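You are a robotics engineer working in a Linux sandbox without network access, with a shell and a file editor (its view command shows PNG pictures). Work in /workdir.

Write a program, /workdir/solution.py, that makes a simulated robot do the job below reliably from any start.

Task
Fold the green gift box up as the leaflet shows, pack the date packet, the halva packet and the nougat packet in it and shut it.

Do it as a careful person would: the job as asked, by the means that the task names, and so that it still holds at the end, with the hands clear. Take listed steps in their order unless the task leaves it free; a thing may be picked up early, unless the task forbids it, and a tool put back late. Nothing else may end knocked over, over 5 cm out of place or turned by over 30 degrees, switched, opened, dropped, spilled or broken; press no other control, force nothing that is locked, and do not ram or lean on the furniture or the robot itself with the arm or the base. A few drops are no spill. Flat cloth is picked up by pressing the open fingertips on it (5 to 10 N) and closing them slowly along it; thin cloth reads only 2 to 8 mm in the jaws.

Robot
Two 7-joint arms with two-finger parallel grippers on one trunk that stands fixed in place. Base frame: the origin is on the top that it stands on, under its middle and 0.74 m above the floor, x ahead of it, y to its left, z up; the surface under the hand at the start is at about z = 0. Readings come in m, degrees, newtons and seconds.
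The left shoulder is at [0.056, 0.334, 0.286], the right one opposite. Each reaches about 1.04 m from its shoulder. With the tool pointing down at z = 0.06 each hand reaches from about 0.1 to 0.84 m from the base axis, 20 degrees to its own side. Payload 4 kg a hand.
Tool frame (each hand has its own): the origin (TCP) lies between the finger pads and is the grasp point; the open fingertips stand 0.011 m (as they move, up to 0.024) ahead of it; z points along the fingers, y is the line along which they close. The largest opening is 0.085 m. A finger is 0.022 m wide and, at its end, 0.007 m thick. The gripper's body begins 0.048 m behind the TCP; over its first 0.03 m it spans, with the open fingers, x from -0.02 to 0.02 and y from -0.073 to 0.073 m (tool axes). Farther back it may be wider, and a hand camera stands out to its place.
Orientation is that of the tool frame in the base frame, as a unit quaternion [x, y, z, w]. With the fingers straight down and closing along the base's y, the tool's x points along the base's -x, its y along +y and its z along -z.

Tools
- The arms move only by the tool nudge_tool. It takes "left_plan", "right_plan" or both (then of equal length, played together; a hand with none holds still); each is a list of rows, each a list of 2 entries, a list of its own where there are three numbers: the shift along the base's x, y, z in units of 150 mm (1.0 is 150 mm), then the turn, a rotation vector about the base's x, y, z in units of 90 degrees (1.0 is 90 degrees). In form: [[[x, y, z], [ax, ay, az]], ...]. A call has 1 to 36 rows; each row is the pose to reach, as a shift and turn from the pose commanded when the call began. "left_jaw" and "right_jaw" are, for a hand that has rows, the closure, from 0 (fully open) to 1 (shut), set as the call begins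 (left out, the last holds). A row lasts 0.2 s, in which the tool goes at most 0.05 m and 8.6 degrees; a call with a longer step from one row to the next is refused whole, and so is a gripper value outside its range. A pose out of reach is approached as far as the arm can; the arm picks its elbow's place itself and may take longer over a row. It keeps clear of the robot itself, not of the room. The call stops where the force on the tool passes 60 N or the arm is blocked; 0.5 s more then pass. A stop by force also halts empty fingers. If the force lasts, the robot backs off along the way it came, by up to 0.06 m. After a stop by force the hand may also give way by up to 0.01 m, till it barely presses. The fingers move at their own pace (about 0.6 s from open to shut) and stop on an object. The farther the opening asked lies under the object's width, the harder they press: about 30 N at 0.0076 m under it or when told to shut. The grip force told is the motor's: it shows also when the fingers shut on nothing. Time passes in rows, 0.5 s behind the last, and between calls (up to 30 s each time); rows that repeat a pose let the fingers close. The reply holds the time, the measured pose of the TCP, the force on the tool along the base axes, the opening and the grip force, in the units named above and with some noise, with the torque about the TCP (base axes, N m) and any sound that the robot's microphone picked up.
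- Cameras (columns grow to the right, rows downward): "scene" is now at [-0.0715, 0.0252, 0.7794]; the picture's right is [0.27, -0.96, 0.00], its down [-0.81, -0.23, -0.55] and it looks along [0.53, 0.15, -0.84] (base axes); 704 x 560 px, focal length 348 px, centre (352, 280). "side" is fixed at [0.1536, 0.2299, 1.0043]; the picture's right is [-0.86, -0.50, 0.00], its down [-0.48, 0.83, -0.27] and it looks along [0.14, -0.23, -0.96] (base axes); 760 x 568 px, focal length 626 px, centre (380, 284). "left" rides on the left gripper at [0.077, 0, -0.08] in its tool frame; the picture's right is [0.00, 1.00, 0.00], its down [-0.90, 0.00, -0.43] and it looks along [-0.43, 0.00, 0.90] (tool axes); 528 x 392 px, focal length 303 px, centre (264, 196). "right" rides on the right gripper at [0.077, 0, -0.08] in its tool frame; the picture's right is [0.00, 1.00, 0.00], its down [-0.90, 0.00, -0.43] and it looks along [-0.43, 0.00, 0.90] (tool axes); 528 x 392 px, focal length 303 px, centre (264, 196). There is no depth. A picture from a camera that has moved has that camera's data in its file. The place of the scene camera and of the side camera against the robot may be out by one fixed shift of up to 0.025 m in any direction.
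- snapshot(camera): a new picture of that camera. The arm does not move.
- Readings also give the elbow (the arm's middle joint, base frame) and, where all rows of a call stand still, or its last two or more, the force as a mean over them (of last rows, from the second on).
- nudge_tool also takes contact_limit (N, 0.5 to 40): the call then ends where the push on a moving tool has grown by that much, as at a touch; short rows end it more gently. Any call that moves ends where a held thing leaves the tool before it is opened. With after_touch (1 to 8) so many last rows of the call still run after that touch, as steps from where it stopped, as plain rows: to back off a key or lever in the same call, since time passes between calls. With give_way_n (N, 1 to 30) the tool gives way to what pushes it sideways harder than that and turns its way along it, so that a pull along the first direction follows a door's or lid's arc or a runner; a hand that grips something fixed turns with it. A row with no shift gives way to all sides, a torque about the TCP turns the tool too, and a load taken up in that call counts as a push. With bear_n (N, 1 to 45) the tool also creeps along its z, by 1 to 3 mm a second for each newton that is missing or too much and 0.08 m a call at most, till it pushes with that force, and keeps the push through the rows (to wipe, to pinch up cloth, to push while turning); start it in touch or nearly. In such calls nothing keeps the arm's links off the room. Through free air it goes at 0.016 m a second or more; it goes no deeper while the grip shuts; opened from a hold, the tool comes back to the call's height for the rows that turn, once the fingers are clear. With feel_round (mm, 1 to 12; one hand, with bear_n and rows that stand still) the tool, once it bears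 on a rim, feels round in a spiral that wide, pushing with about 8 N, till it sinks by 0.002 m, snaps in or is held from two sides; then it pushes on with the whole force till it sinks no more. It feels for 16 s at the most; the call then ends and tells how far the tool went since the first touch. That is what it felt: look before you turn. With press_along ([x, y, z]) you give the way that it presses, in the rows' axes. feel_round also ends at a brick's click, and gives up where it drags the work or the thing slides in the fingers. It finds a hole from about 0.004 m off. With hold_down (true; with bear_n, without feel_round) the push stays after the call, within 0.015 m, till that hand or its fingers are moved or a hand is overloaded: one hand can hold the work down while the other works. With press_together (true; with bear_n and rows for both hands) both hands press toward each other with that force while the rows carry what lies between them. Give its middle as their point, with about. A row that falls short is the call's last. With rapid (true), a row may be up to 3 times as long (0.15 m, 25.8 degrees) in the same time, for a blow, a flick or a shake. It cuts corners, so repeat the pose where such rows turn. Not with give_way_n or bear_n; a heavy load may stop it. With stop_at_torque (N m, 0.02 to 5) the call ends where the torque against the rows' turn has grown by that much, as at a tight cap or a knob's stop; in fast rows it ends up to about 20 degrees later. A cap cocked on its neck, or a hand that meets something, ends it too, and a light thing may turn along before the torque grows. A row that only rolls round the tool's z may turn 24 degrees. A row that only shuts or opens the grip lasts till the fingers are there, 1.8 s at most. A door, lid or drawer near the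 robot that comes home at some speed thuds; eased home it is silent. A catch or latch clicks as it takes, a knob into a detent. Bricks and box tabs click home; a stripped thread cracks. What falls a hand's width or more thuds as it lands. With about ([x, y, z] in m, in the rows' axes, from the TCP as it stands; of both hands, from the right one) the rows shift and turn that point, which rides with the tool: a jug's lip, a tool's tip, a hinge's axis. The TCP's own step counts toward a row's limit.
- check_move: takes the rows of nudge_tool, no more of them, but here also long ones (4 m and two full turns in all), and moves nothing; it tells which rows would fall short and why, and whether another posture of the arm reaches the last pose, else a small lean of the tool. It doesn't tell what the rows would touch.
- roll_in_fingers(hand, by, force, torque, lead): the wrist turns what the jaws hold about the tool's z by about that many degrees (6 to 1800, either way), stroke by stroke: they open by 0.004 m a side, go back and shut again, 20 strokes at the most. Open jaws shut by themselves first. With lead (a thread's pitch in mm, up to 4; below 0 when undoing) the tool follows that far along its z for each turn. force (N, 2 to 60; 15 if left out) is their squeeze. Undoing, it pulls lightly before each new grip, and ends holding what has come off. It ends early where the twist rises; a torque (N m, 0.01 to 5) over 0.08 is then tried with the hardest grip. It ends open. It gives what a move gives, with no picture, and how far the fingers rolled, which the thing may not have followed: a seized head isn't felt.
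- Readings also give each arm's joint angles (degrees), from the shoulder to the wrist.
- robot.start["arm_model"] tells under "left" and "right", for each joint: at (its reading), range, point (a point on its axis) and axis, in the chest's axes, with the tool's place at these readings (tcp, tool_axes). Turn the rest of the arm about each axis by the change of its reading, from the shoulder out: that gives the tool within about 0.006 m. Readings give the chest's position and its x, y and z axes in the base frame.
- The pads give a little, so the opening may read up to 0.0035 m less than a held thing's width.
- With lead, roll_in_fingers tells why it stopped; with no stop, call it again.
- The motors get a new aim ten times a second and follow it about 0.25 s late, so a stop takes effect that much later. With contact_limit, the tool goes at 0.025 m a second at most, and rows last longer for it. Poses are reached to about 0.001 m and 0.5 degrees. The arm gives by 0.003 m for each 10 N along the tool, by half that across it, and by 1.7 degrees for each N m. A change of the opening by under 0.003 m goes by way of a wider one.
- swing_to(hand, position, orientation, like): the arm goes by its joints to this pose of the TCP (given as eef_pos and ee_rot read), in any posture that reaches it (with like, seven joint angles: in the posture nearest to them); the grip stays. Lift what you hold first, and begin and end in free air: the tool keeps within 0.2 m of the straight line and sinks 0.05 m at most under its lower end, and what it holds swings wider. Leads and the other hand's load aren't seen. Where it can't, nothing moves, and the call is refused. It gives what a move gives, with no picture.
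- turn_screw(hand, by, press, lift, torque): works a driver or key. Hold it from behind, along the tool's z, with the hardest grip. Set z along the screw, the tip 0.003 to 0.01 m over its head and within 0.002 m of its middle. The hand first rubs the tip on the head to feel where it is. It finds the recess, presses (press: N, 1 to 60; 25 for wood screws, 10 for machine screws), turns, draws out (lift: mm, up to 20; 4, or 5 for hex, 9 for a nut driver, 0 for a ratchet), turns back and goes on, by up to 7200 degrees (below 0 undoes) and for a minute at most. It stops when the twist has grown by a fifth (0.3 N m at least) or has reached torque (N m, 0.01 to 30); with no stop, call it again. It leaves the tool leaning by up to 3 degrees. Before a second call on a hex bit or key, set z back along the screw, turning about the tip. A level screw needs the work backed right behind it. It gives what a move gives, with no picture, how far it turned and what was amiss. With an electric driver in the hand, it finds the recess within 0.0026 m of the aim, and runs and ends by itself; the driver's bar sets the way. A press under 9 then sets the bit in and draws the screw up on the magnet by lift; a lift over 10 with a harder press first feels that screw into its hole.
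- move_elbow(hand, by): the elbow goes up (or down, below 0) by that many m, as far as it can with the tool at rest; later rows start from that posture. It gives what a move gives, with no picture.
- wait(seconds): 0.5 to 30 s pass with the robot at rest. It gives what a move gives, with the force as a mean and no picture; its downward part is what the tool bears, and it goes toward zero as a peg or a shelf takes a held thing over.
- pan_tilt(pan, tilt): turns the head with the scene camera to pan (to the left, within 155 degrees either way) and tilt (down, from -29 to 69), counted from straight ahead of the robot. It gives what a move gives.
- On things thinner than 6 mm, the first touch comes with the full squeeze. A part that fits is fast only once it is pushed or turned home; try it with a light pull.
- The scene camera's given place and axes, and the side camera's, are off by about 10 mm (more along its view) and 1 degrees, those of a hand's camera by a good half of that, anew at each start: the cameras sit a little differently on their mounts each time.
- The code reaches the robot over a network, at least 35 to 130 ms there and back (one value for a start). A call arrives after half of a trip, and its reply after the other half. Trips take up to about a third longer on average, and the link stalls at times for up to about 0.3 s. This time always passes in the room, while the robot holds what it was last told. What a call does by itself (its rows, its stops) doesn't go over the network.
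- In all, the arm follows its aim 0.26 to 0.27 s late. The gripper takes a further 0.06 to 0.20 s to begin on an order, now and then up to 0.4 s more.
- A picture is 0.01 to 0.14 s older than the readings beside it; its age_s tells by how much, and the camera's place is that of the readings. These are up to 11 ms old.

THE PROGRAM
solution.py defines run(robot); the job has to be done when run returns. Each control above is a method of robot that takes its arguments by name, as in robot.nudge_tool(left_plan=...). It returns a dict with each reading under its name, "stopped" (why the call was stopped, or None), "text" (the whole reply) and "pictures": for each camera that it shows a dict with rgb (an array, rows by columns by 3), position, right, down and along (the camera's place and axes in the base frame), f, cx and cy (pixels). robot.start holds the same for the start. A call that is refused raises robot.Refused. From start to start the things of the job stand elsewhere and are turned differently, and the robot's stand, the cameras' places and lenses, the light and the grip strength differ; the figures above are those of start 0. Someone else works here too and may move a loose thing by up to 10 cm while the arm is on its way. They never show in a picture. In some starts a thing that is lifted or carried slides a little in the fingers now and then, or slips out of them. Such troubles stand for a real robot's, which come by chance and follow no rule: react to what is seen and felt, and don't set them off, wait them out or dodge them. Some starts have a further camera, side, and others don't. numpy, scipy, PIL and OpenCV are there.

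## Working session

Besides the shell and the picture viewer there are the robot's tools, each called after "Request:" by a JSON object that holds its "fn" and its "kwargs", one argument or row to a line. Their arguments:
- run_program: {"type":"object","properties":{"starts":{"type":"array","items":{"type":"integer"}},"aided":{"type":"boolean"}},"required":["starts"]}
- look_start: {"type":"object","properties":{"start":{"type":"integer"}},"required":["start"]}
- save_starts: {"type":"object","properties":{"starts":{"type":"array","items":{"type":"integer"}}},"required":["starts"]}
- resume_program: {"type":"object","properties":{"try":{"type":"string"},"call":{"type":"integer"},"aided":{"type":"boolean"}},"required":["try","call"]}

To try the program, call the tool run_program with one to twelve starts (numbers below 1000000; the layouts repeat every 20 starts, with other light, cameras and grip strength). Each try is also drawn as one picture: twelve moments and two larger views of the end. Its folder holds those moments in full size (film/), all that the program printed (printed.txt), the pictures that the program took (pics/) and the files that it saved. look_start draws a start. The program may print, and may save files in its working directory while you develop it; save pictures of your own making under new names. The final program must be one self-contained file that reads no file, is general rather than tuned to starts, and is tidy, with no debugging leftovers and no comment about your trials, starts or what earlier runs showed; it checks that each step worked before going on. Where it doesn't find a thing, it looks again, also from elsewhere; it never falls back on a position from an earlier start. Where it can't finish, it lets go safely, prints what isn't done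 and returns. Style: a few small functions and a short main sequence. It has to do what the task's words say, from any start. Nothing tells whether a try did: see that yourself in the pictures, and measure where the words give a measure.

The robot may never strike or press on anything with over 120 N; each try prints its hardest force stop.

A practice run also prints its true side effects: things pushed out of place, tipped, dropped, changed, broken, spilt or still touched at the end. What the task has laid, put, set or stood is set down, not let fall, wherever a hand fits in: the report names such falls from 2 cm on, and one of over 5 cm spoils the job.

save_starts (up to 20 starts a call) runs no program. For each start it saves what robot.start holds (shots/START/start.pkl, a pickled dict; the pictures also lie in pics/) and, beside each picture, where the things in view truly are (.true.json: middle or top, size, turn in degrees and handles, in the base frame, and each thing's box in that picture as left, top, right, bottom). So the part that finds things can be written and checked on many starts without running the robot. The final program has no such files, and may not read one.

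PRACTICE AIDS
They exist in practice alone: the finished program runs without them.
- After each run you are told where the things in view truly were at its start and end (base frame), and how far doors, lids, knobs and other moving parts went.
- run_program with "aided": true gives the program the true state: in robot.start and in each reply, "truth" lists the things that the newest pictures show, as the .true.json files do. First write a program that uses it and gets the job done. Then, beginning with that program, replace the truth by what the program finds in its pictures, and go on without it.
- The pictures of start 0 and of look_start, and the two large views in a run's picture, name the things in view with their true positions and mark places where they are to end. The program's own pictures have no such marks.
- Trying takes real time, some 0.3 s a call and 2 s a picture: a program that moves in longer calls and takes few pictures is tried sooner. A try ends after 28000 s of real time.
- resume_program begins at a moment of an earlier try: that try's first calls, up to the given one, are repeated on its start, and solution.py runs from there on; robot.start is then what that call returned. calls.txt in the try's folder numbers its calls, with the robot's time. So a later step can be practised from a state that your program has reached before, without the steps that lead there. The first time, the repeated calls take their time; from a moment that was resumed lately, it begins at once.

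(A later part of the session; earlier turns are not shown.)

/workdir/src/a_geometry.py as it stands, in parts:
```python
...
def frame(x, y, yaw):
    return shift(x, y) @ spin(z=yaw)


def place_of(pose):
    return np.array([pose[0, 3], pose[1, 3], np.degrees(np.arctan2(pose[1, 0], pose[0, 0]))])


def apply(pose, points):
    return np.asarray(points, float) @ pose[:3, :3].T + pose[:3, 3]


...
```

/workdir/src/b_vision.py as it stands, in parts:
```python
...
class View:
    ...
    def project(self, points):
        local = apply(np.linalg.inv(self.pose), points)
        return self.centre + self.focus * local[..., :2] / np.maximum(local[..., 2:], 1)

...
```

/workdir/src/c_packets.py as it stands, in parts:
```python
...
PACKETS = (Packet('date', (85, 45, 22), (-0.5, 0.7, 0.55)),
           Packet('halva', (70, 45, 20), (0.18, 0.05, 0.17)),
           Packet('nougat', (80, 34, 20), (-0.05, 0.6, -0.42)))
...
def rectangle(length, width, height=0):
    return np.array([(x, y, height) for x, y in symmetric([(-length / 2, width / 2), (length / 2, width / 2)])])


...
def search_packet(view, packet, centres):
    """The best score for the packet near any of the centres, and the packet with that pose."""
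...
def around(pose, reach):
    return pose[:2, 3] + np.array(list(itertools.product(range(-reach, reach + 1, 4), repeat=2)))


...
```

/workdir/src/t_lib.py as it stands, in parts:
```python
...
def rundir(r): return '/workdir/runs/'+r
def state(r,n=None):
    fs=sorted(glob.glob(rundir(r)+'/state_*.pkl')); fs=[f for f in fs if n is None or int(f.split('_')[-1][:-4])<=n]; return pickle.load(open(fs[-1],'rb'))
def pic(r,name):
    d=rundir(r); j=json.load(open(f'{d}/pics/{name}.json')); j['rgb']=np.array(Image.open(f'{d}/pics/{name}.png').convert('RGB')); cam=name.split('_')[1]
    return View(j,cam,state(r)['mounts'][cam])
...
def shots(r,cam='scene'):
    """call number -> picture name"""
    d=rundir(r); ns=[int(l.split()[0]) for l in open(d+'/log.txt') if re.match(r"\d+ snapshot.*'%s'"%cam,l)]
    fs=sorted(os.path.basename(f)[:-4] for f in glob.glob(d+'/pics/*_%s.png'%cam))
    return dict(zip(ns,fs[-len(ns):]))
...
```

```bash
cd /workdir/src; cat g_job.py h_main.py z_dev.py; cat lv.py res.py t_lib.py t_side.py t_plan.py t_dbg.py x3.py mk.sh
```

```text
# ---------------------------------------------------------------- the job

SLOTS = {'date': 1, 'halva': -1, 'nougat': 0}
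LOOKOUTS = ((250, 300), (250, -50), (480, 300), (480, -50))


def folded(stages):
    return {crease: angle for stage in stages for step in stage for crease, angle in step.folds.items()}


class Job:
    """What is known of the box, the loose packets and the table, and the work on them."""

    def __init__(self, robot):
        self.arms, self.eyes = Arms(robot), Eyes(robot)
        self.folds, self.shape, self.packets, self.set_aside = {}, {}, {packet.name: packet for packet in PACKETS}, {}
        self.box = self.centres = self.things = self.table = self.other_green = None

    def survey(self):
        self.arms.go_home(turning=False)
        self.box = calibrate(self.arms, self.eyes)
        view = self.eyes.view()
        self.centres = TABLE[::2, ::2][distance_to(bare_table(view, self.box))[::2, ::2] < 50]
        self.other_green = ndimage.binary_dilation(greenness(view.rgb) > 0, iterations=2)
        self.other_green &= ~ndimage.binary_dilation(silhouette(view, self.box, {}), iterations=5)
        self.find_packets(view)
        self.things = things_on_table(view, self.box, self.packets.values())
        outlines = [apply(packet.pose, rectangle(*packet.size)) for packet in self.packets.values()]
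        self.table = cells_under(np.vstack([*outlines, apply(self.box, box_points({})), *COLUMNS]))

    def look(self):
        """With the hands at home, finds the box and the loose packets anew."""
        view = self.eyes.view()
        self.box = locate(view, self.box, self.shape)
        self.find_packets(view)

    def find_packets(self, view):
        hidden = cv2.dilate(silhouette(view, self.box, self.shape), np.ones((9, 9)))
        for name, packet in self.packets.items():
            score, seen = search_packet(view, packet, self.centres)
            if score > 0.6:
                self.packets[name] = seen
            elif packet.pose is None:
                self.packets[name] = self.search(seen)
            elif not cv2.remap(hidden, view.project(packet.pose[None, None, :3, 3]).astype(np.float32), None, 0):
                score, seen = search_packet(view, packet, around(packet.pose, 8))
                self.packets[name] = seen if score > 0.3 else self.search(packet)

    def search(self, packet):
        """Looks for a packet with the hands' cameras."""
        for x, y in (np.clip(packet.pose[:2, 3], (250, -150), (480, 400)), *LOOKOUTS):
            views = look_around(self.arms, self.eyes, 'left' if y > 100 else 'right', (x, y))
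            score, seen = max((search_packet(view, packet, self.centres) for view in views), key=lambda found: found[0])
            if score > 0.6:
                return seen
        raise Trouble(f'the {packet.name} packet is nowhere to be seen')

    def obstacles(self, name, *boxes):
        """The distances from the low and from the tall things that a hand has to mind when it handles that packet."""
        low = [footprint(packet) for packet in self.packets.values() if packet.name != name]
        upright = [points[points[:, 2] > 30] for points in (apply(box, box_points(folds)) for box, folds in boxes)]
        tall = [cells_under(points) for points in upright if len(points)]
        return distance_to(np.any([self.things, *low], axis=0)), distance_to(np.any([MAST, *tall], axis=0))

    def prepare(self, stages):
        """Sets aside the packets that would be in the way or hard to grasp, and moves the box to suit the first stage."""
        for _ in range(8):
            self.look()
            places, passed, blocking = plan_stages(self.box, self.folds, stages, self.things, list(self.packets.values()))
            finished = places[-1], folded(FOLDING)
            awkward = [name for name, packet in self.packets.items()
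                       if np.linalg.norm(packet.pose[:2, 3] - self.set_aside.get(name, np.inf)) > 15
                       and (name in blocking or grasp_choices(packet, *self.obstacles(name, finished), places[-1])[0][0] > 1)]
            try:
                if awkward:
                    self.move_packet(awkward[0], passed, finished)
                elif apart(places[0], self.box) > 1:
                    self.move_box(places[0])
                else:
                    return
            except Trouble as trouble:
                self.recover(trouble, SIGN)
        raise Trouble('the box cannot be got ready')

    def recover(self, trouble, hands):
        print(f'{trouble}; trying again')
        self.arms.let_go(hands)
        self.arms.go_home()

    def move_box(self, goal):
        grip, release = towing(self.folds)
        self.arms.perform(grip, self.box)
        way = [between(self.box, goal, part) for part in np.linspace(0, 1, 7)]
        self.arms.go({move.hand: [box @ move.path[-1] for box in way] for move in grip}, 10)
        self.arms.perform(release, goal)
        self.arms.go_home()
        self.box = goal

    def carry(self, choices, goal_for):
        """Carries a packet with the first of the grasps whose whole way is in reach. Returns the hand and the goal."""
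        for _, move, packet in choices[:12]:
            hand, down, goal = move.hand, move.path[-1], goal_for(move, packet)
            way = route(hand, packet.pose, goal, self.box, self.folds) @ down
            if self.arms.can_go(hand, [*packet.pose @ move.path, *way, goal @ down]):
                break
        else:
            raise Trouble(f'no hand gets at the {packet.name} packet')
        way[0], reached = shift(z=90) @ self.grip(move, packet), 0
        try:
            for reached, pose in enumerate(way):
                self.arms.go({hand: [pose]}, 25)
                self.check_grip(hand, packet)
            self.set_down(hand, packet, down[2, 3])
        except Trouble:
            if self.holds(hand, packet):
                self.arms.go({hand: way[reached::-1]}, 25)
                self.set_down(hand, packet, down[2, 3])
            raise
        return hand, goal

    def grip(self, move, packet):
        """Looks at a packet from close by and grips it. Returns the hand's pose."""
        hand, (_, hover, near, down) = move.hand, move.path
        self.arms.perform([move._replace(path=move.path[:2])], packet.pose)
        score, seen = search_packet(self.eyes.view(hand), packet, around(packet.pose, 24))
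        pose = min((seen.pose @ spin(z=end) for end in (0, 180)), key=lambda pose: apart(pose, packet.pose))
        self.seen = score, packet.name, pose
        if score < 0.5 or apart(pose, packet.pose) > 20:
            raise Trouble(f'the {packet.name} packet is not where it was')
        self.arms.go({hand: [pose @ hover, pose @ near]})
        if self.arms.go({hand: [pose @ down]}, 10, contact_limit=6):
            raise Trouble(f'the fingers met something above the {packet.name} packet')
        self.arms.go({hand: [pose @ down] * 4}, opening=packet.size[1] - 9)
        self.check_grip(hand, packet)
        return pose @ down

    def holds(self, hand, packet):
        return abs(self.arms.opening(hand) - packet.size[1]) < 6

    def check_grip(self, hand, packet):
        if not self.holds(hand, packet):
            raise Trouble(f'the {packet.name} packet is not in the fingers')

    def set_down(self, hand, packet, height):
        """Lowers the packet in the fingers until it stands, and only then lets go."""
        above = self.arms.aims[hand]
        self.arms.go({hand: [shift(z=height - 3 - above[2, 3]) @ above]}, 10, contact_limit=3)
        self.check_grip(hand, packet)
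        if self.arms.pose(hand)[2, 3] > height + 18:
            raise Trouble(f'something is under the {packet.name} packet')
        self.arms.go({hand: [self.arms.aims[hand]] * 3}, opening=packet.size[1] + 7)
        self.arms.go({hand: [above]}, 15)

    def move_packet(self, name, passed, finished):
        now = self.box, self.folds
        _, spot = self.carry(grasp_choices(self.packets[name], *self.obstacles(name, now)),
                             lambda move, packet: choose_spot(packet, move, self.table, passed, *self.obstacles(name, now, finished)))
        self.packets[name], self.set_aside[name] = self.packets[name]._replace(pose=spot), spot[:2, 3]
        self.arms.go_home()

    def pack(self, name):
        """Sets a packet on the box's floor and slides it to its side, where the open fingers would not fit."""
        side = SLOTS[name]
        for _ in range(5):
            self.prepare([SHUTTING])
            try:
                goal = self.box @ shift(4, 26 * side)
                choices = grasp_choices(self.packets[name], *self.obstacles(name, (self.box, self.folds)), goal)
                hand, _ = self.carry(choices, lambda *_: goal)
                if side:
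                    self.arms.perform(slide_packet(hand, side), self.box)
                self.arms.go_home()
                self.check_slot(name)
                del self.packets[name]
                return
            except Trouble as trouble:
                self.recover(trouble, SIGN)
        raise Trouble(f'the {name} packet cannot be packed')

    def check_slot(self, name):
        view = self.eyes.view()
        self.box = locate(view, self.box, self.shape)
        top = apply(self.box, [(x, 55 * SLOTS[name] + y, 23) for x in range(-10, 31, 2) for y in range(-10, 11, 2)])
        self.share = [100 * np.mean(greenness(view.sample(view.project(top[None]))) > 0)]
        if np.mean(greenness(view.sample(view.project(top[None]))) > 0) > 0.5:
            raise Trouble(f'the {name} packet does not show in the box')

    def fold(self, step, later):
        """Does a step of the leaflet, and again if the picture or the tabs' silence shows that it did not take."""
        clicks = self.arms.clicks + step.clicks
        for tries_left in (2, 1, 0):
            self.prepare(later)
            try:
                self.arms.perform(step.hold, self.box)
                if apart(locate(self.eyes.view(), self.box, self.shape), self.box) > 6:
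                    raise Trouble('the box has moved')
                self.arms.perform(step.work, self.box)
                self.arms.go_home()
            except Trouble as trouble:
                self.recover(trouble, (step.work[0].hand, step.hold[0].hand))
            if self.shows(step) and (self.arms.clicks >= clicks or not tries_left):
                self.folds = self.shape
                return
        raise Trouble('the card does not stay folded')

    def shows(self, step):
        """Whether the picture agrees better with the step done than with it half done or not begun."""
        view = self.eyes.view()
        shapes = [{**self.folds, **{crease: np.interp(part, (0, 1), (self.folds.get(crease, 0), angle)) for crease, angle in step.folds.items()}}
                  for part in (1, 0.5, 0)]
        fits = [compare(view, self.box, shape, self.other_green) for shape in shapes]
        best = np.argmin([wrong for wrong, _, _ in fits])
        self.shape, (wrong, area, self.box) = shapes[best], fits[best]
        self.share = [fit[0] for fit in fits] + [area]
        return best == 0 and wrong < 0.17 * area


def run(robot):
    job, stages = Job(robot), FOLDING + (SHUTTING,)
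    work = [('look at the table', job.survey)]
    for number, stage in enumerate(stages):
        if stage is SHUTTING:
            work += [(f'pack the {name} packet', partial(job.pack, name)) for name in SLOTS]
        work += [(step.name, partial(job.fold, step, (stage[k:], *stages[number + 1:]))) for k, step in enumerate(stage)]
    work = resume(job, work)
    try:
        while work:
            work[0][1]()
            report(job, work.pop(0)[0])
        print('The box is folded, packed and shut.')
    except (Trouble, robot.Refused) as trouble:
        print(f'Stopped: {trouble}. Not done: {", ".join(name for name, _ in work)}.')
        job.arms.let_go(SIGN)


import pickle, time
np.set_printoptions(precision=0, suppress=True, linewidth=170)
TRUTH = {}
PREV = {}
LOG = []
class Spy:
    def __init__(s, robot):
        s._r = robot; s.start = robot.start; s.Refused = robot.Refused; s.n = 0; s.t = 0; s.note(robot.start); s.fmax = 0
    def note(s, r):
        for t in r.get('truth') or []: TRUTH[t['name']] = t
        s.t = r.get('time', s.t); s.last = r
    def __getattr__(s, k):
        f = getattr(s._r, k)
        def g(**a):
            r = f(**a); s.n += 1
            if isinstance(r, dict):
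                s.note(r)
                LOG.append('%d %s t=%s %s | %s' % (s.n, k, r.get('time'), {q: v for q, v in a.items() if 'plan' not in q}, r['text'].replace('\n', '; ')))
            return r
        return g
def truebox():
    t = TRUTH['green gift box']; return frame(t['centre'][0]*1000, t['centre'][1]*1000, t['yaw']+90)
def truepacket(name):
    t = TRUTH[name + ' packet']; return shift(z=t['centre'][2]*1000) @ frame(t['centre'][0]*1000, t['centre'][1]*1000, t['yaw'])
def angles():
    A = {''.join(w[0] for w in k[15:].split()): t['now'] for k, t in TRUTH.items() if 'now' in t and k.startswith('green')}
    d = {k: v for k, v in A.items() if abs(v-PREV.get(k, 0)) > 2.5}; PREV.update(d)
    return ' '.join('%s=%.0f' % kv for kv in sorted(d.items()))
def f1(a): return '(' + ' '.join('%.1f' % v for v in a) + ')'
def f0(a): return '(' + ' '.join('%.0f' % v for v in a) + ')'
def err(box): return f1(place_of(np.linalg.inv(box) @ truebox())) if 'green gift box' in TRUTH else ''
def keep(name, thing): pickle.dump(thing, open(name+'.pkl', 'wb'))
def note(*a):
    LOG.append('#### ' + ' '.join(map(str, a))); open('log.txt', 'w').write('\n'.join(LOG))
def report(job, name):
    r = job.arms.robot; extra = ''
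    if name.startswith('pack') and TRUTH:
        job.eyes.view(); extra = ' '.join(p.name[0] + f0(place_of(np.linalg.inv(truebox()) @ truepacket(p.name))) for p in PACKETS if p.name not in job.packets)
    line = '%d t%.0f %s: %s e%s %s %s c%d %s' % (r.n, r.t, name.replace('fold the ', ''), f0(place_of(job.box)), err(job.box), angles(), f0(getattr(job, 'share', [])), job.arms.clicks, extra)
    job.share = []
    note(line)
    if RESUME or name.startswith("shut") or name.endswith(("left side", "flap", "nougat packet")): print(line)
    keep('state_%03d' % r.n, {k: v for k, v in job.__dict__.items() if k in ('box', 'folds', 'shape', 'centres', 'things', 'table', 'other_green', 'set_aside')} | dict(mounts=job.eyes.mounts, packets={k: p.pose for k, p in job.packets.items()}))
def traced(name):
    f = getattr(Job, name)
    def g(job, *a):
        n = job.arms.robot.n; r = f(job, *a)
        if name == 'move_box': job.look(); line = 'tow %s off %s' % (f0(place_of(a[0])), f0(place_of(np.linalg.inv(a[0]) @ job.box)))
        if name == 'move_packet': line = 'aside %s %s %.1f' % (a[0], f0(place_of(job.packets[a[0]].pose)), choose_spot.cost)
        if name == 'search': line = 'search %s %s' % (a[0].name, f0(place_of(r.pose)))
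        if name == 'grip': line = 'grip %s %s %.2f %s' % (a[1].name, a[0].hand, job.seen[0], f1((place_of(np.linalg.inv(job.seen[2]) @ truepacket(a[1].name)) + 90) % 180 - 90) if TRUTH else '')
        if name == 'recover': line = 'recovered'
        if name not in ('move_box', 'recover'): print('  %d %s' % (n, line))
        note(line); return r
    setattr(Job, name, g)
for _n in ('move_box', 'move_packet', 'search', 'grip', 'recover'): traced(_n)
_run = run
def run(robot):
    try: _run(Spy(robot))
    finally: note('end')

RESUME = RESUMES = LAST = None
def resume(job, work):
    global RESUME
    if RESUMES: RESUME = RESUMES[min(RESUMES, key=lambda t: abs(t - job.arms.robot.start['time']))]
    if not RESUME: return work[:[n for n, _ in work].index(LAST) + 1] if LAST else work
    import zlib, base64
    S = pickle.loads(zlib.decompress(base64.b64decode(RESUME[0]))); job.eyes.mounts = S.pop('mounts'); P = S.pop('packets')
    job.packets = {p.name: p._replace(pose=P[p.name]) for p in PACKETS if p.name in P}; job.__dict__.update({'shape': S['folds'], **S}); job.arms.robot.n = RESUME[2]
    k = [n for n, _ in work].index(RESUME[1]); e = [n for n, _ in work].index(RESUME[3]) + 1 if RESUME[3] else None
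    return work[k:e]
def slow(job, moves, cams=('scene',), first=0, last=99, every=1):
    """perform, with a picture and a line after each waypoint"""
    k = 0; A = job.arms
    for move in moves:
        for i, pose in enumerate(move.path):
            if k > last: return
            A.perform([move._replace(path=[pose], wait=move.wait * (i == len(move.path) - 1), push=move.push)], job.box); rep = A.reply; k += 1
            if k > first and k % every == 0:
                for c in cams: cv2.imwrite('s_%02d_%s.png' % (k, c), A.robot.snapshot(camera=c)['pictures'][c]['rgb'][..., ::-1])
                tip = apply(np.linalg.inv(job.box) @ A.pose(move.hand), (0, 0, finger_length(A.opening(move.hand))))
                print(k, 'c%d' % A.robot.n, 'tip', f0(tip), 'F', f0(rep[move.hand + '_ft_force']), 'e', err(job.box), angles())
SLOW = {}
_fold = Job.fold
def fold(job, step, later):
    if step.name not in SLOW: return _fold(job, step, later)
    job.prepare(later); report(job, 'ready'); job.arms.perform(step.hold, job.box)
    slow(job, step.work, *SLOW[step.name]); job.arms.go_home(); job.shows(step); job.folds = job.shape = {**job.folds, **step.folds}
Job.fold = fold
import sys,re,glob,numpy as np
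d='/workdir/runs/'+sys.argv[1]; a,b=int(sys.argv[2]),int(sys.argv[3]); J=len(sys.argv)>4
last={}
for l in open(d+'/log.txt'):
    if l.startswith('####'):
        if last.get('in'): print(l.strip()[:120])
        continue
    n=int(l.split()[0]); last['in']=a<=n<=b
    if not last['in']: continue
    head,t=l.split(' | ',1); o='%d %s %s'%(n,head.split()[1][:5],head.split()[2][2:])
    m=re.search(r"_jaw': ([\d.]+)",head)
    if m: o+=' j%.0f'%(85*(1-float(m.group(1))))
    for h in('left','right'):
        g=lambda k:np.array(eval(re.search(h+'_'+k+r': ([^;]*)',t).group(1)))
        if h+'_eef_pos' in t:
            p=g('eef_pos')*1000; f=g('ft_force')
            if np.abs(p-last.get(h,0)).max()>1.5 or np.abs(f).max()>3 or m:
                o+=' %s(%.0f %.0f %.0f) o%.0f'%(h[0].upper(),*p,g('opening')*1000)+(' F(%.0f %.0f %.0f)'%tuple(f) if np.abs(f).max()>2.5 else '')+(' q%s'%g('joint angles').astype(int) if J else '')
            last[h]=p
    extra=[x for x in t.strip().split('; ') if not re.match(r'(left|right)_|time|chest|head|taken|(left|right) joints allow',x)]
    print(o,' '.join(extra)[:170])
# res.py 'step' 'last step' RUN:N [RUN:N ...]  -> builds a dev solution that resumes after call N of any of those runs
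import os,sys,zlib,base64,subprocess,re,pickle
R={}
for a in sys.argv[3:]:
    r,n,*first=a.split(':'); d='/workdir/runs/'+r; n=int(n)
    t=[float(l.split()[1]) for l in open(d+'/calls.txt') if l.split()[0]==str(n)][0]
    R[t]=(base64.b64encode(zlib.compress(open(d+'/state_%03d.pkl'%n,'rb').read())).decode(),first[0] if first else sys.argv[1],n,sys.argv[2] or None,r)
open('/workdir/src/x_res.py','w').write('RESUMES = %r\n'%R)
subprocess.run(['/workdir/src/mk.sh','z_dev.py','x_res.py']+os.environ.get('X','').split()); print(list(R))
import sys,pickle,time,json,glob,os,re
from PIL import Image
exec(''.join(open('/workdir/src/'+f).read() for f in('a_geometry.py','b_vision.py','c_packets.py','d_steps.py','e_arms.py','f_plan.py','g_job.py')))
np.set_printoptions(precision=1,suppress=True,linewidth=200)
def rundir(r): return '/workdir/runs/'+r
def state(r,n=None):
    fs=sorted(glob.glob(rundir(r)+'/state_*.pkl')); fs=[f for f in fs if n is None or int(f.split('_')[-1][:-4])<=n]; return pickle.load(open(fs[-1],'rb'))
def pic(r,name):
    d=rundir(r); j=json.load(open(f'{d}/pics/{name}.json')); j['rgb']=np.array(Image.open(f'{d}/pics/{name}.png').convert('RGB')); cam=name.split('_')[1]
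    return View(j,cam,state(r)['mounts'][cam])
def draw(v,box,models,size=330,scale=2,centre=None):
    im=cv2.resize(np.clip(v.rgb,0,255).astype(np.uint8),None,fx=scale,fy=scale,interpolation=cv2.INTER_CUBIC)
    for folds,col in zip(models,((255,0,0),(0,0,255),(255,255,0))):
        for c in faces_seen(v,box,folds).values(): cv2.polylines(im,[np.round((v.project(apply(box,c))+.5)*scale-.5).astype(np.int32)],True,col,1)
    c=(v.project(apply(box,centre or (60,0,30)))*scale).astype(int); im=cv2.copyMakeBorder(im,size,size,size,size,0)
    return im[c[1]:c[1]+2*size,c[0]:c[0]+2*size,::-1]
def shots(r,cam='scene'):
    """call number -> picture name"""
    d=rundir(r); ns=[int(l.split()[0]) for l in open(d+'/log.txt') if re.match(r"\d+ snapshot.*'%s'"%cam,l)]
    fs=sorted(os.path.basename(f)[:-4] for f in glob.glob(d+'/pics/*_%s.png'%cam))
    return dict(zip(ns,fs[-len(ns):]))
STEPS=[s for st in FOLDING+(SHUTTING,) for s in st]
def fold_shots(r):
    """(step, folds before, box before, view, line) for each finished fold"""
    sh=shots(r); out=[]
    for l in open(rundir(r)+'/log.txt'):
        m=re.match(r'#### (\d+) t\d+ (.*?):',l)
        if m:
            for k,s in enumerate(STEPS):
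                if s.name.replace('fold the ','')==m.group(2):
                    n=int(m.group(1)); out.append((s,folded([STEPS[:k]]),state(r,n)['box'],pic(r,sh[max(q for q in sh if q<=n)]),l.strip()))
    return out
exec(open('/workdir/src/t_lib.py').read())
def calls(r):
    out={}
    for l in open(rundir(r)+'/log.txt'):
        if l[0]!='#': out[int(l.split()[0])]=l
    return out
def rd(l,k): return np.array(eval(re.search(k+r': ([^;\n]*)',l.split(' | ',1)[1]).group(1)))
def marks(r): return [(int(m.group(1)),m.group(2),l) for l in open(rundir(r)+'/log.txt') for m in [re.match(r'#### (\d+) t\d+ (.*?):',l)] if m]
def true_box(line):
    a,e=re.search(r'\(([^)]*)\) e\(([^)]*)\)',line).groups(); return np.array(e.split(),float)
if __name__=='__main__':
  for r,prev,hand in [a.split(',') for a in sys.argv[1:]]:
    n,_,line=[m for m in marks(r) if m[1].startswith(prev)][0]; box=state(r,n)['box']@frame(*true_box(line)); C=calls(r)
    k=[q for q in C if q>n and '%s_jaw\': 0.34'%hand in C[q]][0]; o='%-12s'%r
    if 'tow' in ''.join(l for l in open(rundir(r)+'/log.txt').read().split(line)[1].split('\n%d '%k)[0].split('\n') if l.startswith('#')): o+='T'
    for q in range(k+4,k+13):
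        l=C[q]; P=shift(*rd(l,hand+'_eef_pos')*1000); P[:3,:3]=Rotation.from_quat(rd(l,hand+'_ee_rot')).as_matrix(); P=np.linalg.inv(box)@P; op=rd(l,hand+'_opening')*1000
        tip=apply(P,(0,0,finger_length(op))); o+=' | %.0f %.1f %.1f o%.0f f%.0f%s'%(tip[0],abs(tip[1]),tip[2],op,rd(l,hand+'_ft_force')[2],'*'*('click' in l))
    print(o)
import sys,pickle,time
exec(''.join(open(f).read() for f in('a_geometry.py','b_vision.py','c_packets.py','d_steps.py','e_arms.py','f_plan.py','g_job.py')))
np.set_printoptions(precision=0,suppress=True,linewidth=200)
D=pickle.load(open('/tmp/D.pkl','rb')); ims=[]
def maps(n):
    d=D[n]; v=View(d['pic'],'scene',d['mount']); bare=bare_table(v,d['box']); P=[p._replace(pose=d['packets'][p.name]) for p in PACKETS]
    table=cells_under(np.vstack([apply(d['box'],box_points({})),*[apply(p.pose,rectangle(*p.size)) for p in P],[(0,334,0),(0,-334,0)]]))
    return things_on_table(v,d['box'],P),table,P,d['box']
if __name__=='__main__':
  for n in map(int,sys.argv[1:]):
    J=Job.__new__(Job); J.things,J.table,P,box=maps(n); J.packets={p.name:p for p in P}; t=time.time(); out='%2d %s'%(n,place_of(box))
    costs=[]; cp=choose_place
    def choose_place(*a):
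        r=cp(*a); costs.append(choose_place.cost); return r
    places,passed,blocking=plan_stages(box,{},FOLDING+(SHUTTING,),J.things,P); choose_place=cp; fin=places[-1],folded(FOLDING); t=time.time()-t
    for a,b,c in zip([box]+places,places,costs): out+=' | %s %.1f'%(place_of(b).astype(int) if not np.allclose(a,b) else '=',c)
    for p in P:
        g=grasp_choices(p,*J.obstacles(p.name,fin),places[-1])[0][0]
        if p.name in blocking or g>1:
            c,m,p=grasp_choices(p,*J.obstacles(p.name,(box,{})))[0]; spot=choose_spot(p,m,J.table,passed,*J.obstacles(p.name,(box,{}),fin)); J.packets[p.name]=p._replace(pose=spot)
            out+='\n      %s %s %s %.1f -> %s %.1f then %.1f'%('block' if p.name in blocking else 'awk%.0f'%g,p.name,m.hand,c,place_of(spot),choose_spot.cost,grasp_choices(J.packets[p.name],*J.obstacles(p.name,fin),places[-1])[0][0])
    print(out,'%.0fs'%t,flush=True)
from t_plan import *
def show(n,si,*places):
  things,table,P,box=maps(n); things=distance_to(things)
  for place in places or [None]:
    pose=(box if place is None else frame(*place))[None]
    print(n,place_of(pose[0]),'outline %.0f'%room(things,pose,box_points(folded(FOLDING[:si])))[0])
    for s in (FOLDING+(SHUTTING,))[si]:
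        moves=s.hold+s.work; o='   %-24s'%s.name
        paths=both_paths(moves,pose)
        for hand in SIGN:
            pts=swept([m for m in moves if m.hand==hand])
            k=np.argmin([room(things,pose,p[None])[0] for p in pts])
            o+=' %s reach %3.0f arm %3.0f mast %3.0f things %3.0f at %s'%(hand[0],reach_margin(hand,paths[hand])[0],arm_margin(hand,paths)[0],room(distance_to(MAST),pose,pts,height=np.inf)[0],room(things,pose,pts)[0],apply(pose[0],pts[k]))
        print(o)
if __name__=='__main__':
    for a in sys.argv[1:]: a=eval(a); show(*a)
def show(job, tag, hand):
    A = job.arms; rep = A.reply; job.eyes.view(hand); PREV.clear()
    tip = apply(np.linalg.inv(job.box) @ A.pose(hand), (0, 0, finger_length(A.opening(hand))))
    print(tag, 'tip', f1(tip), 'o%.0f g%.0f' % (1000 * rep[hand + '_opening'], rep[hand + '_gripper_force']), 'F', f0(rep[hand + '_ft_force']), ' '.join(a for a in angles().split() if a[:3] in (hand[0] + 'ow', hand[0] + 'wt', hand[0] + 'iw') or a[:2] == 'l='), 'c%d' % A.clicks)
def fold(job, step, later):
    A = job.arms; job.prepare(later); c0 = A.clicks; A.perform(step.hold, job.box); hand = step.work[0].hand
    A.perform(step.work[:7], job.box)
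    for k, m in enumerate(step.work[7:]):
        A.perform([m], job.box)
        if m.hand == hand: show(job, k, hand)
    A.go_home()
    job.folds = job.shape = {**job.folds, **step.folds}
Job.fold = fold
#!/bin/sh
cd /workdir/src; cat [a-h]_*.py "$@" > ../solution.py; python3 -m py_compile ../solution.py
```

```bash
cd /workdir/runs; for r in 044_start*; do echo "== $r"; grep -n "would meet\|out of reach" $r/log.txt | grep -v check_move | sed -E 's/^[0-9]+:([0-9]+) ([a-z_]+).*\| /\1 /' | sed -E 's/(left|right)_[a-z_ ]+: [^;]*; //g; s/time: [^;]*; //; s/chest[^;]*; //g; s/head pan[^;]*;//' | cut -c1-220; grep "^####" $r/log.txt | grep -E "front wall|back wall" | cut -c1-120; done
```

```text
== 044_start1
47 right hand out of reach, approached as far as the arm can: row 10 (row 10: the arm would meet the other arm; short by 0.016 m and 0.0 degrees); right joints allow a turn about the tool's z of: [320.0, -130.0]; head pa
#### 53 t157 raise the front wall: (290 87 0) e(0.1 1.1 -0.2) fw=92 lfe=-32 rfe=-32 (481 1592 3105 14624) c0 
#### 79 t236 raise the back wall: (290 87 0) e(0.3 1.6 -0.2) bw=85 l=-36 lbe=-26 rbe=-26 (499 1783 3121 16972) c0 
== 044_start10
#### 52 t155 raise the front wall: (243 178 13) e(-0.1 0.4 -0.4) fw=91 lfe=-27 rfe=-27 (478 1431 2566 10489) c0 
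#### 78 t234 raise the back wall: (243 178 13) e(-0.4 0.9 -0.4) bw=85 l=-38 lbe=-29 rbe=-29 (562 1546 1976 11794) c0 
== 044_start12
90 right hand out of reach, approached as far as the arm can: row 9 (row 9: the arm would meet the other arm; short by 0.033 m and 0.0 degrees); right joints allow a turn about the tool's z of: [310.0, -110.0];  stops so
#### 96 t289 raise the front wall: (291 123 -0) e(-1.1 0.0 0.3) fw=92 lfe=-30 rfe=-30 (1426 2374 3812 12945) c0 
#### 121 t369 raise the back wall: (291 124 -0) e(-0.6 0.7 0.3) bw=82 l=-33 lbe=-15 rbe=-15 (1522 2343 3195 14777) c0 
== 044_start13
114 right hand out of reach, approached as far as the arm can: row 9 (row 9: the arm would meet the other arm; short by 0.008 m and 0.0 degrees); right joints allow a turn about the tool's z of: [10.0, -40.0]; the right 
115 right hand out of reach, approached as far as the arm can: row 4 (row 4: the arm would meet the other arm; short by 0.006 m and 0.0 degrees); right joints allow a turn about the tool's z of: [0.0, -30.0]; the right f
#### 120 t371 raise the front wall: (291 202 18) e(-1.7 -0.7 0.1) fw=91 lfe=-28 rfe=-28 (336 1086 2204 9512) c0 
#### 145 t450 raise the back wall: (291 204 18) e(-1.7 -1.0 0.1) bw=85 l=-36 lbe=-28 rbe=-28 (369 936 2024 11087) c0 
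== 044_start14
== 044_start17
#### 121 t353 raise the front wall: (262 198 23) e(-0.3 -0.6 0.1) fw=91 lfe=-29 rfe=-29 (215 922 1909 8808) c0 
#### 148 t436 raise the back wall: (262 198 23) e(0.3 -0.4 0.1) bw=85 l=-38 lbe=-29 rbe=-29 (258 923 1619 10088) c0 
== 044_start18
#### 104 t291 raise the front wall: (275 151 18) e(-0.6 -2.1 0.0) fw=91 lfe=-29 rfe=-29 (1117 2127 3546 12819) c0 
#### 129 t372 raise the back wall: (274 152 18) e(-0.2 -2.3 0.1) bw=85 l=-37 lbe=-29 rbe=-29 (751 1598 2446 14511) c0 
== 044_start3
75 right hand out of reach, approached as far as the arm can: row 9 (row 9: the arm would meet the other arm; short by 0.012 m and 0.0 degrees); right joints allow a turn about the tool's z of: [0.0, -50.0]; head pan, ti
76 right hand out of reach, approached as far as the arm can: row 4 (row 4: the arm would meet the other arm; short by 0.011 m and 0.0 degrees); right joints allow a turn about the tool's z of: [0.0, -50.0]; the left for
#### 81 t226 raise the front wall: (288 133 8) e(-0.7 0.0 0.1) fw=91 lfe=-27 rfe=-27 (378 1232 2452 11027) c0 
#### 108 t307 raise the back wall: (287 134 8) e(-0.4 0.0 0.1) bw=86 l=-37 lbe=-29 rbe=-29 (411 1376 2181 12759) c0 
== 044_start5
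47 right hand out of reach, approached as far as the arm can: row 9 (row 9: the arm would meet the other arm; short by 0.012 m and 0.0 degrees); right joints allow a turn about the tool's z of: [330.0, 0.0]; head pan, ti
#### 53 t158 raise the front wall: (302 106 11) e(-1.1 -1.4 0.2) fw=92 lfe=-31 rfe=-31 (298 1302 2872 13340) c0 
#### 80 t240 raise the back wall: (302 106 11) e(-0.8 -1.2 0.3) bw=83 l=-35 lbe=-20 rbe=-20 (333 1135 2680 15491) c0 
== 044_start6
65 right hand out of reach, approached as far as the arm can: row 9 (row 9: the arm would meet the other arm; short by 0.035 m and 0.0 degrees); right joints allow a turn about the tool's z of: [330.0, 0.0]; head pan, ti
#### 71 t197 raise the front wall: (304 100 9) e(0.2 0.4 0.3) fw=91 lfe=-27 rfe=-27 (555 1852 3693 15936) c0 
#### 97 t277 raise the back wall: (304 100 9) e(-0.6 0.7 0.3) bw=85 l=-36 lbe=-28 rbe=-28 (570 1827 3120 18295) c0 
== 044_start7
#### 71 t188 raise the front wall: (321 99 27) e(-0.7 -1.9 0.4) fw=92 lfe=-30 rfe=-30 (666 1191 2158 8605) c0 
#### 106 t301 raise the back wall: (299 103 27) e(-0.0 -2.1 0.3) bw=85 l=-37 lbe=-28 rbe=-28 (809 1546 2358 10230) c0 
== 044_start9
```

```bash
cd /workdir/src; python3 lv.py 044_start12 78 96 q | cut -c1-260; echo; python3 lv.py 044_start13 102 118 q | cut -c1-260; cat ../runs/044_start14/printed.txt | cut -c1-200| head -30; cat ../runs/044_start9/printed.txt | cut -c1-200| head -30
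```

```text
78 snaps None 
79 nudge 229.8 j4 L(310 124 55) o4 q[ 38  33   7 119 -16  38 -17] R(330 -250 250) o0 q[ 34   0  18 117   0  62  29] stops so far: 1, the hardest at 60 N
80 nudge 230.6 L(310 123 29) o4 q[ 38  37   6 120 -18  34 -15] stops so far: 1, the hardest at 60 N
81 nudge 232.4 L(310 124 28) o4 F(-5 3 31) q[ 37  37   6 120 -18  33 -15] stops so far: 1, the hardest at 60 N
82 snaps None 
83 nudge 238.0 j85 L(311 124 28) o4 F(-5 4 32) q[ 37  37   6 120 -18  33 -15] R(149 125 59) o85 q[ 69  40 -14 101  14  40  82] stops so far: 1, the hardest at 60 N
84 nudge 238.8 j85 L(311 124 28) o4 F(-4 3 31) q[ 37  37   6 120 -18  33 -15] R(151 125 20) o85 q[ 70  44 -13 102  16  34  80] stops so far: 1, the hardest at 60 N
85 nudge 242.2 L(312 123 28) o4 F(-3 4 30) q[ 37  37   6 120 -18  33 -15] R(162 125 11) o86 F(-9 -2 4) q[ 67  46 -14 101  18  34  86] stops so far: 1, the hardest at 60 N
86 nudge 245.1 L(313 123 28) o4 F(-1 3 30) q[ 37  37   6 120 -18  33 -15] R(212 125 53) o85 F(-4 1 -1) q[ 86  41   4 104  29  36  71] stops so far: 1, the hardest at 60 N
87 nudge 246.9 L(313 123 28) o4 F(-1 3 29) q[ 37  37   6 120 -18  33 -15] R(253 125 34) o86 F(-9 -4 19) q[ 82  43   4 103  31  32  73] stops so far: 1, the hardest at 60 N
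88 wait 257.5 L(313 123 28) o4 F(-1 3 30) q[ 37  37   6 120 -18  33 -15] R(256 124 28) o86 F(-2 -1 9) q[ 82  44   5 103  32  31  73] stops so far: 1, the hardest at 60 N
89 nudge 260.1 L(313 123 28) o4 F(-0 3 30) q[ 37  37   6 120 -18  33 -15] R(197 124 44) o85 q[101  49   6 104  52  46  38] stops so far: 1, the hardest at 60 N
90 nudge 262.5 L(313 123 28) o4 F(-1 3 30) q[ 37  37   6 120 -18  33 -15] R(183 124 211) o85 q[ 55  29 -29  89  15  64  91] right hand out of reach, approached as far as the arm can: row 9 (row 9: the arm would meet the other arm short by 0.033 m and 0.0 degre
91 nudge 267.5 j85 L(313 123 28) o4 F(-0 2 29) q[ 37  37   6 120 -18  33 -15] R(182 123 247) o85 q[116  40  75  88 -39  81 140] stops so far: 1, the hardest at 60 N
92 nudge 275.7 j19 L(311 124 234) o18 q[ 38  13   6 106  -8  70 -28] R(182 123 246) o85 q[116  40  75  88 -39  82 140] stops so far: 1, the hardest at 60 N
93 nudge 280.2 L(346 523 238) o18 q[ -9   9  28 110  -4  61  84] R(329 -249 252) o85 q[ 87  40 115 118 -35  83  84] stops so far: 1, the hardest at 60 N
94 swing 282.6 L(350 520 250) o18 q[-37   9  -4 107   0  63  77] stops so far: 1, the hardest at 60 N
95 swing 288.9 R(330 -250 250) o85 q[ 17   0   1 117   0  62  28] stops so far: 1, the hardest at 60 N
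#### recovered
96 snaps None 
#### 96 t289 raise the front wall: (291 123 -0) e(-1.1 0.0 0.3) fw=92 lfe=-30 rfe=-30 (1426 2374 3812 12945) c0

102 snaps None 
103 nudge 323.4 j4 L(310 210 50) o4 q[ 33  31  21 128 -30  35  -4] R(330 -250 250) o0 q[ 24   0   7 117   0  62  28] stops so far: 1, the hardest at 60 N
104 nudge 324.2 L(311 209 28) o4 F(-1 0 7) q[ 31  35  18 129 -33  31  -1] stops so far: 1, the hardest at 60 N
105 nudge 326.0 L(311 209 28) o0 F(-3 3 30) q[ 31  35  18 129 -34  31  -1] stops so far: 1, the hardest at 60 N
106 snaps None 
107 nudge 331.7 j85 L(311 209 28) o0 F(-3 2 30) q[ 31  35  18 129 -34  31  -1] R(158 161 132) o85 q[ 61  39 -28  88  21  57  96] stops so far: 1, the hardest at 60 N
108 nudge 332.9 j85 L(311 209 28) o0 F(-3 3 28) q[ 31  35  18 129 -34  31  -1] R(156 160 20) o85 q[ 64  49 -22  94  26  42  91] stops so far: 1, the hardest at 60 N
109 nudge 336.4 L(312 209 28) o0 F(-3 2 28) q[ 31  35  18 129 -34  30  -1] R(167 163 11) o86 F(-9 -5 2) q[ 62  51 -24  93  28  42  97] stops so far: 1, the hardest at 60 N
110 nudge 339.4 L(314 210 28) o0 F(-0 3 28) q[ 31  35  18 129 -34  30  -1] R(216 179 52) o85 F(-4 1 0) q[78 43 -8 98 41 36 81] stops so far: 1, the hardest at 60 N
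111 nudge 341.2 L(314 210 28) o0 F(-0 3 28) q[ 31  35  18 129 -34  30  -1] R(254 192 34) o86 F(-10 -7 17) q[74 47 -7 95 43 35 83] stops so far: 1, the hardest at 60 N
112 wait 351.8 L(315 210 28) o0 F(1 4 29) q[ 31  35  18 129 -34  30  -1] R(258 193 29) o86 F(-5 -2 7) q[74 48 -7 95 43 34 83] stops so far: 1, the hardest at 60 N
113 nudge 354.1 L(315 210 28) o0 F(-0 3 28) q[ 31  35  18 129 -34  30  -1] R(202 173 43) o84 q[100  48   5 107  68  37  40] stops so far: 1, the hardest at 60 N
114 nudge 356.6 L(315 210 28) o0 F(0 1 29) q[ 31  35  18 129 -34  30  -1] R(187 168 237) o84 q[ 51  38 -44  76  26  76 102] right hand out of reach, approached as far as the arm can: row 9 (row 9: the arm would meet the other arm short by 0.008 m and 0.0 degre
115 nudge 358.1 j85 L(315 210 28) o0 F(0 1 29) q[ 31  35  18 129 -34  30  -1] R(187 168 238) o84 q[ 51  38 -44  76  26  76 102] right hand out of reach, approached as far as the arm can: row 4 (row 4: the arm would meet the other arm short by 0.006 m and 0.0 d
116 nudge 362.3 j15 L(310 209 234) o15 q[ 27   7  10 114  -8  68 -30] R(190 169 238) o84 q[ 51  38 -44  75  26  76 102] the right forearm leant on something, up to 14 N stops so far: 1, the hardest at 60 N
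117 nudge 367.1 L(346 520 240) o15 q[-11   9  25 110  -4  61  83] R(331 -249 252) o84 q[  7   0  -8 116   0  62  28] stops so far: 1, the hardest at 60 N
118 swing 369.6 L(350 520 250) o15 q[-40   9  -7 107   1  63  76] stops so far: 1, the hardest at 60 N
  26 grip halva right 0.78 (0.7 0.1 0.0)
  25 aside halva (170 80 -90) 0.5
Stopped: the box cannot be got ready. Not done: raise the front wall, raise the back wall, fold the left ears in, fold the right ears in, fold the right side, fold the left side, fold the left wing, f
  26 grip date left 0.84 (0.9 -0.4 0.0)
  25 aside date (170 20 -60) 1.0
  45 grip nougat right 0.87 (0.6 -0.4 0.0)
  44 aside nougat (170 -100 -120) 0.2
Stopped: the box cannot be got ready. Not done: raise the front wall, raise the back wall, fold the left ears in, fold the right ears in, fold the right side, fold the left side, fold the left wing, f
```

```bash
cd /workdir/src; cat ../runs/044_start7/printed.txt | cut -c1-160 | head -30; cat > t_7.py <<'E'
exec(open('/workdir/src/t_lib.py').read())
r='044_start7'; sh=shots(r)
import glob
for n,name in sh.items():
    try: S=state(r,n+1)
    except Exception: continue
    if n<20: continue
    v=pic(r,name); o='%d'%n
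    for p in PACKETS:
        if p.name!='nougat' or p.name not in S['packets']: continue
        s,seen=search_packet(v,p,S['centres']); S0=state(r,72)
        s2,seen2=search_packet(v,p,around(S0['packets'][p.name],8))
        o+=' %s g%.2f %s l%.2f %s known %s'%(p.name,s,place_of(seen.pose).round(),s2,place_of(seen2.pose).round(),place_of(S['packets'][p.name]).round())
    print(o)
E
python3 t_7.py | awk 'NR%3==1'
python3 - <<'E'
import json,glob
for n in range(20):
    f=glob.glob('/workdir/shots/%d/pics/*scene.true.json'%n)
    if not f: continue
    T=json.load(open(f[0])); T=T if isinstance(T,list) else T.get('things',T)
    print(n,[(t['name'][:6],[round(1000*c) for c in t['centre'][:2]]) for t in T if 'centre' in t and ('packet' in t['name'] or 'leaf' in t['name'])])
E
```

```text
  24 search halva (560 -40 50)
  33 search nougat (100 104 -4)
the nougat packet is not where it was; trying again
the nougat packet is not where it was; trying again
the nougat packet is not where it was; trying again
the nougat packet is not where it was; trying again
the nougat packet is not where it was; trying again
the nougat packet is not where it was; trying again
the nougat packet is not where it was; trying again
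the nougat packet is not where it was; trying again
Stopped: the box cannot be got ready. Not done: fold the left ears in, fold the right ears in, fold the right side, fold the left side, fold the left wing, fold
43 nougat g0.50 [ 96. 104.  -5.] l0.50 [ 96. 104.  -5.] known [100. 104.  -4.]
57 nougat g0.53 [ 96. 104.  -5.] l0.52 [ 96. 104.  -5.] known [100. 104.  -4.]
80 nougat g0.50 [ 96. 104.  -5.] l0.50 [ 96. 104.  -5.] known [ 96. 104.  -5.]
106 nougat g0.62 [640. 228. 137.] l0.50 [ 96. 104.  -5.] known [ 96. 104.  -5.]
125 nougat g0.61 [640. 228. 137.] l0.50 [ 96. 104.  -5.] known [ 96. 104.  -5.]
152 nougat g0.61 [640. 228. 137.] l0.49 [ 96. 104.  -5.] known [ 96. 104.  -5.]
0 [('date p', [484, 315]), ('halva ', [550, -92]), ('nougat', [166, -127])]
1 [('date p', [493, 333]), ('halva ', [557, -116]), ('nougat', [146, -96])]
2 [('date p', [547, 312]), ('halva ', [446, -104]), ('nougat', [91, -141])]
3 [('date p', [495, 336]), ('halva ', [447, -74]), ('nougat', [128, -94]), ('box le', [700, 107])]
4 [('date p', [583, 280]), ('halva ', [471, -124]), ('nougat', [104, 39])]
5 [('date p', [571, 318]), ('halva ', [543, -116]), ('nougat', [171, -59]), ('box le', [717, 120])]
6 [('date p', [452, 323]), ('halva ', [545, -107]), ('nougat', [109, 21])]
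7 [('date p', [532, 375]), ('halva ', [560, -41]), ('nougat', [99, 102])]
8 [('date p', [560, 331]), ('halva ', [492, -132]), ('nougat', [304, -137])]
9 [('date p', [494, 411]), ('halva ', [83, 83]), ('nougat', [276, -46])]
10 [('date p', [534, 384]), ('halva ', [413, -46]), ('nougat', [153, -43])]
11 [('date p', [450, 331]), ('halva ', [443, -114]), ('nougat', [71, -116])]
12 [('date p', [535, 292]), ('halva ', [517, -131]), ('nougat', [112, -18])]
13 [('date p', [519, 420]), ('halva ', [555, 23]), ('nougat', [90, 62])]
14 [('date p', [579, 530]), ('halva ', [445, 74]), ('nougat', [64, 185])]
15 [('date p', [567, 296]), ('halva ', [463, -99]), ('nougat', [149, -113]), ('box le', [701, 33])]
16 [('date p', [477, 322]), ('halva ', [465, -127]), ('nougat', [137, -78])]
17 [('date p', [450, 430]), ('halva ', [461, 16]), ('nougat', [211, -45])]
18 [('date p', [489, 378]), ('halva ', [485, -10]), ('nougat', [450, -85])]
19 [('date p', [524, 320]), ('halva ', [538, -119]), ('nougat', [98, -124])]
```

```bash
cd /workdir/src; cat > t_7.py <<'E'
exec(open('/workdir/src/t_lib.py').read())
r='044_start7'; sh=shots(r); v=pic(r,sh[106]); S=state(r,106)
im=np.clip(v.rgb,0,255).astype(np.uint8); im=cv2.resize(im,None,fx=1.5,fy=1.5,interpolation=cv2.INTER_CUBIC)
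for pl in ((640,228,137),(96,104,-5)):
    c=v.project(apply(frame(*pl),rectangle(80,34,20)))*1.5
    cv2.polylines(im,[c.astype(np.int32)],True,(255,0,0),1)
cv2.imwrite('/tmp/a.png',im[...,::-1])
E
python3 t_7.py
```

```text
(no output)
```

View /tmp/a.png

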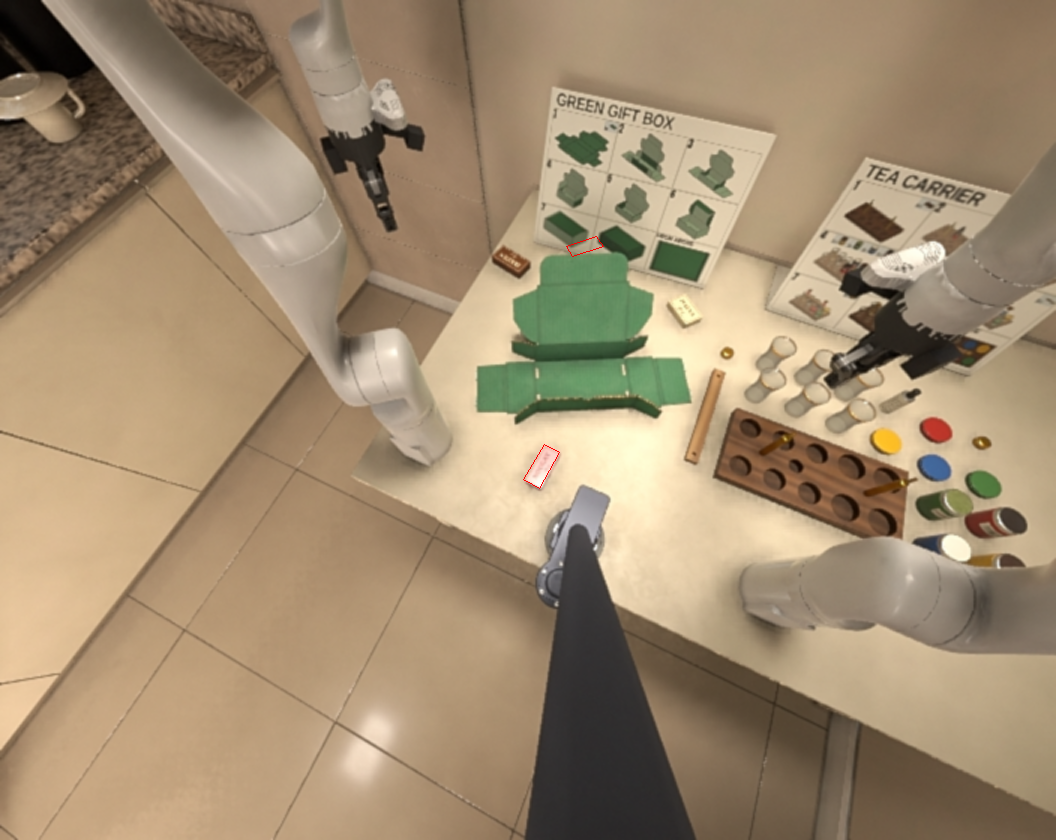

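```bash
cd /workdir/src; cat ../runs/044_start17/printed.txt | cut -c1-160 | tail -12; grep -n "^####" ../runs/044_start17/log.txt | tail -14 | cut -c1-170; cat > t_7.py <<'E'
exec(open('/workdir/src/t_lib.py').read())
for r in sorted(glob.glob('/workdir/runs/044_*')):
  r=os.path.basename(r); sh=shots(r); o=r
  for l in open(rundir(r)+'/log.txt'):
    m=re.match(r'#### (\d+) t\d+ pack the (\w+) packet: \S+ \S+ \S+ e(\([^)]*\)).*(\(\d+\)) c\d+ (.*)',l)
    if m: o+=' | %s e%s %s'%(m.group(2)[0],m.group(3),m.group(4)); last=m.group(5)
  print(o, last if 'n e' in o else '')
E
python3 t_7.py
```

```text
  456 grip date left 0.85 (2.0 0.5 0.0)
  481 grip halva right 0.82 (-0.0 0.5 0.0)
  505 grip nougat right 0.87 (0.4 0.3 0.0)
the nougat packet does not show in the box; trying again
the fingers met something above the nougat packet; trying again
  540 grip nougat left 0.59 (2.5 0.5 0.0)
the nougat packet is not in the fingers; trying again
  553 grip nougat left 0.61 (-2.7 0.3 1.0)
  552 aside nougat (210 120 -90) 0.2
the fingers met something above the nougat packet; trying again
the fingers met something above the nougat packet; trying again
Stopped: the nougat packet cannot be packed. Not done: pack the nougat packet, shut the lid.
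507:#### 479 t1361 pack the date packet: (315 120 -11) e(-1.2 -2.5 0.5)  (0) c4 d(7 59 1)
515:#### grip halva right 0.82 (-0.0 0.5 0.0)
533:#### 503 t1405 pack the halva packet: (315 120 -12) e(-1.3 -2.3 0.6)  (0) c4 d(7 59 1) h(4 -53 178)
541:#### grip nougat right 0.87 (0.4 0.3 0.0)
559:#### recovered
571:#### recovered
579:#### grip nougat left 0.59 (2.5 0.5 0.0)
586:#### recovered
594:#### grip nougat left 0.61 (-2.7 0.3 1.0)
606:#### aside nougat (210 120 -90) 0.2
616:#### tow (330 120 -18) off (0 2 -0)
628:#### recovered
640:#### recovered
643:#### end
044_start1 | d e(-1.8 -0.8 -0.1) (0) | h e(-1.8 -0.7 -0.2) (0) | n e(-1.7 -0.7 -0.3) (0) d(7 60 -179) h(7 -57 -1) n(8 2 -179)
044_start10 | d e(-1.3 -2.7 0.4) (0) | h e(-1.3 -2.6 0.2) (0) | n e(-1.0 -2.3 0.3) (0) d(5 61 1) h(6 -59 179) n(8 1 0)
044_start12 
044_start13 
044_start14 
044_start17 | d e(-1.2 -2.5 0.5) (0) | h e(-1.3 -2.3 0.6) (0) 
044_start18 | d e(0.9 -2.5 0.4) (0) | h e(1.0 -2.6 0.3) (0) | n e(0.9 -2.5 0.4) (0) d(4 62 1) h(3 -57 -1) n(4 3 -180)
044_start3 
044_start5 
044_start6 
044_start7 
044_start9 
```

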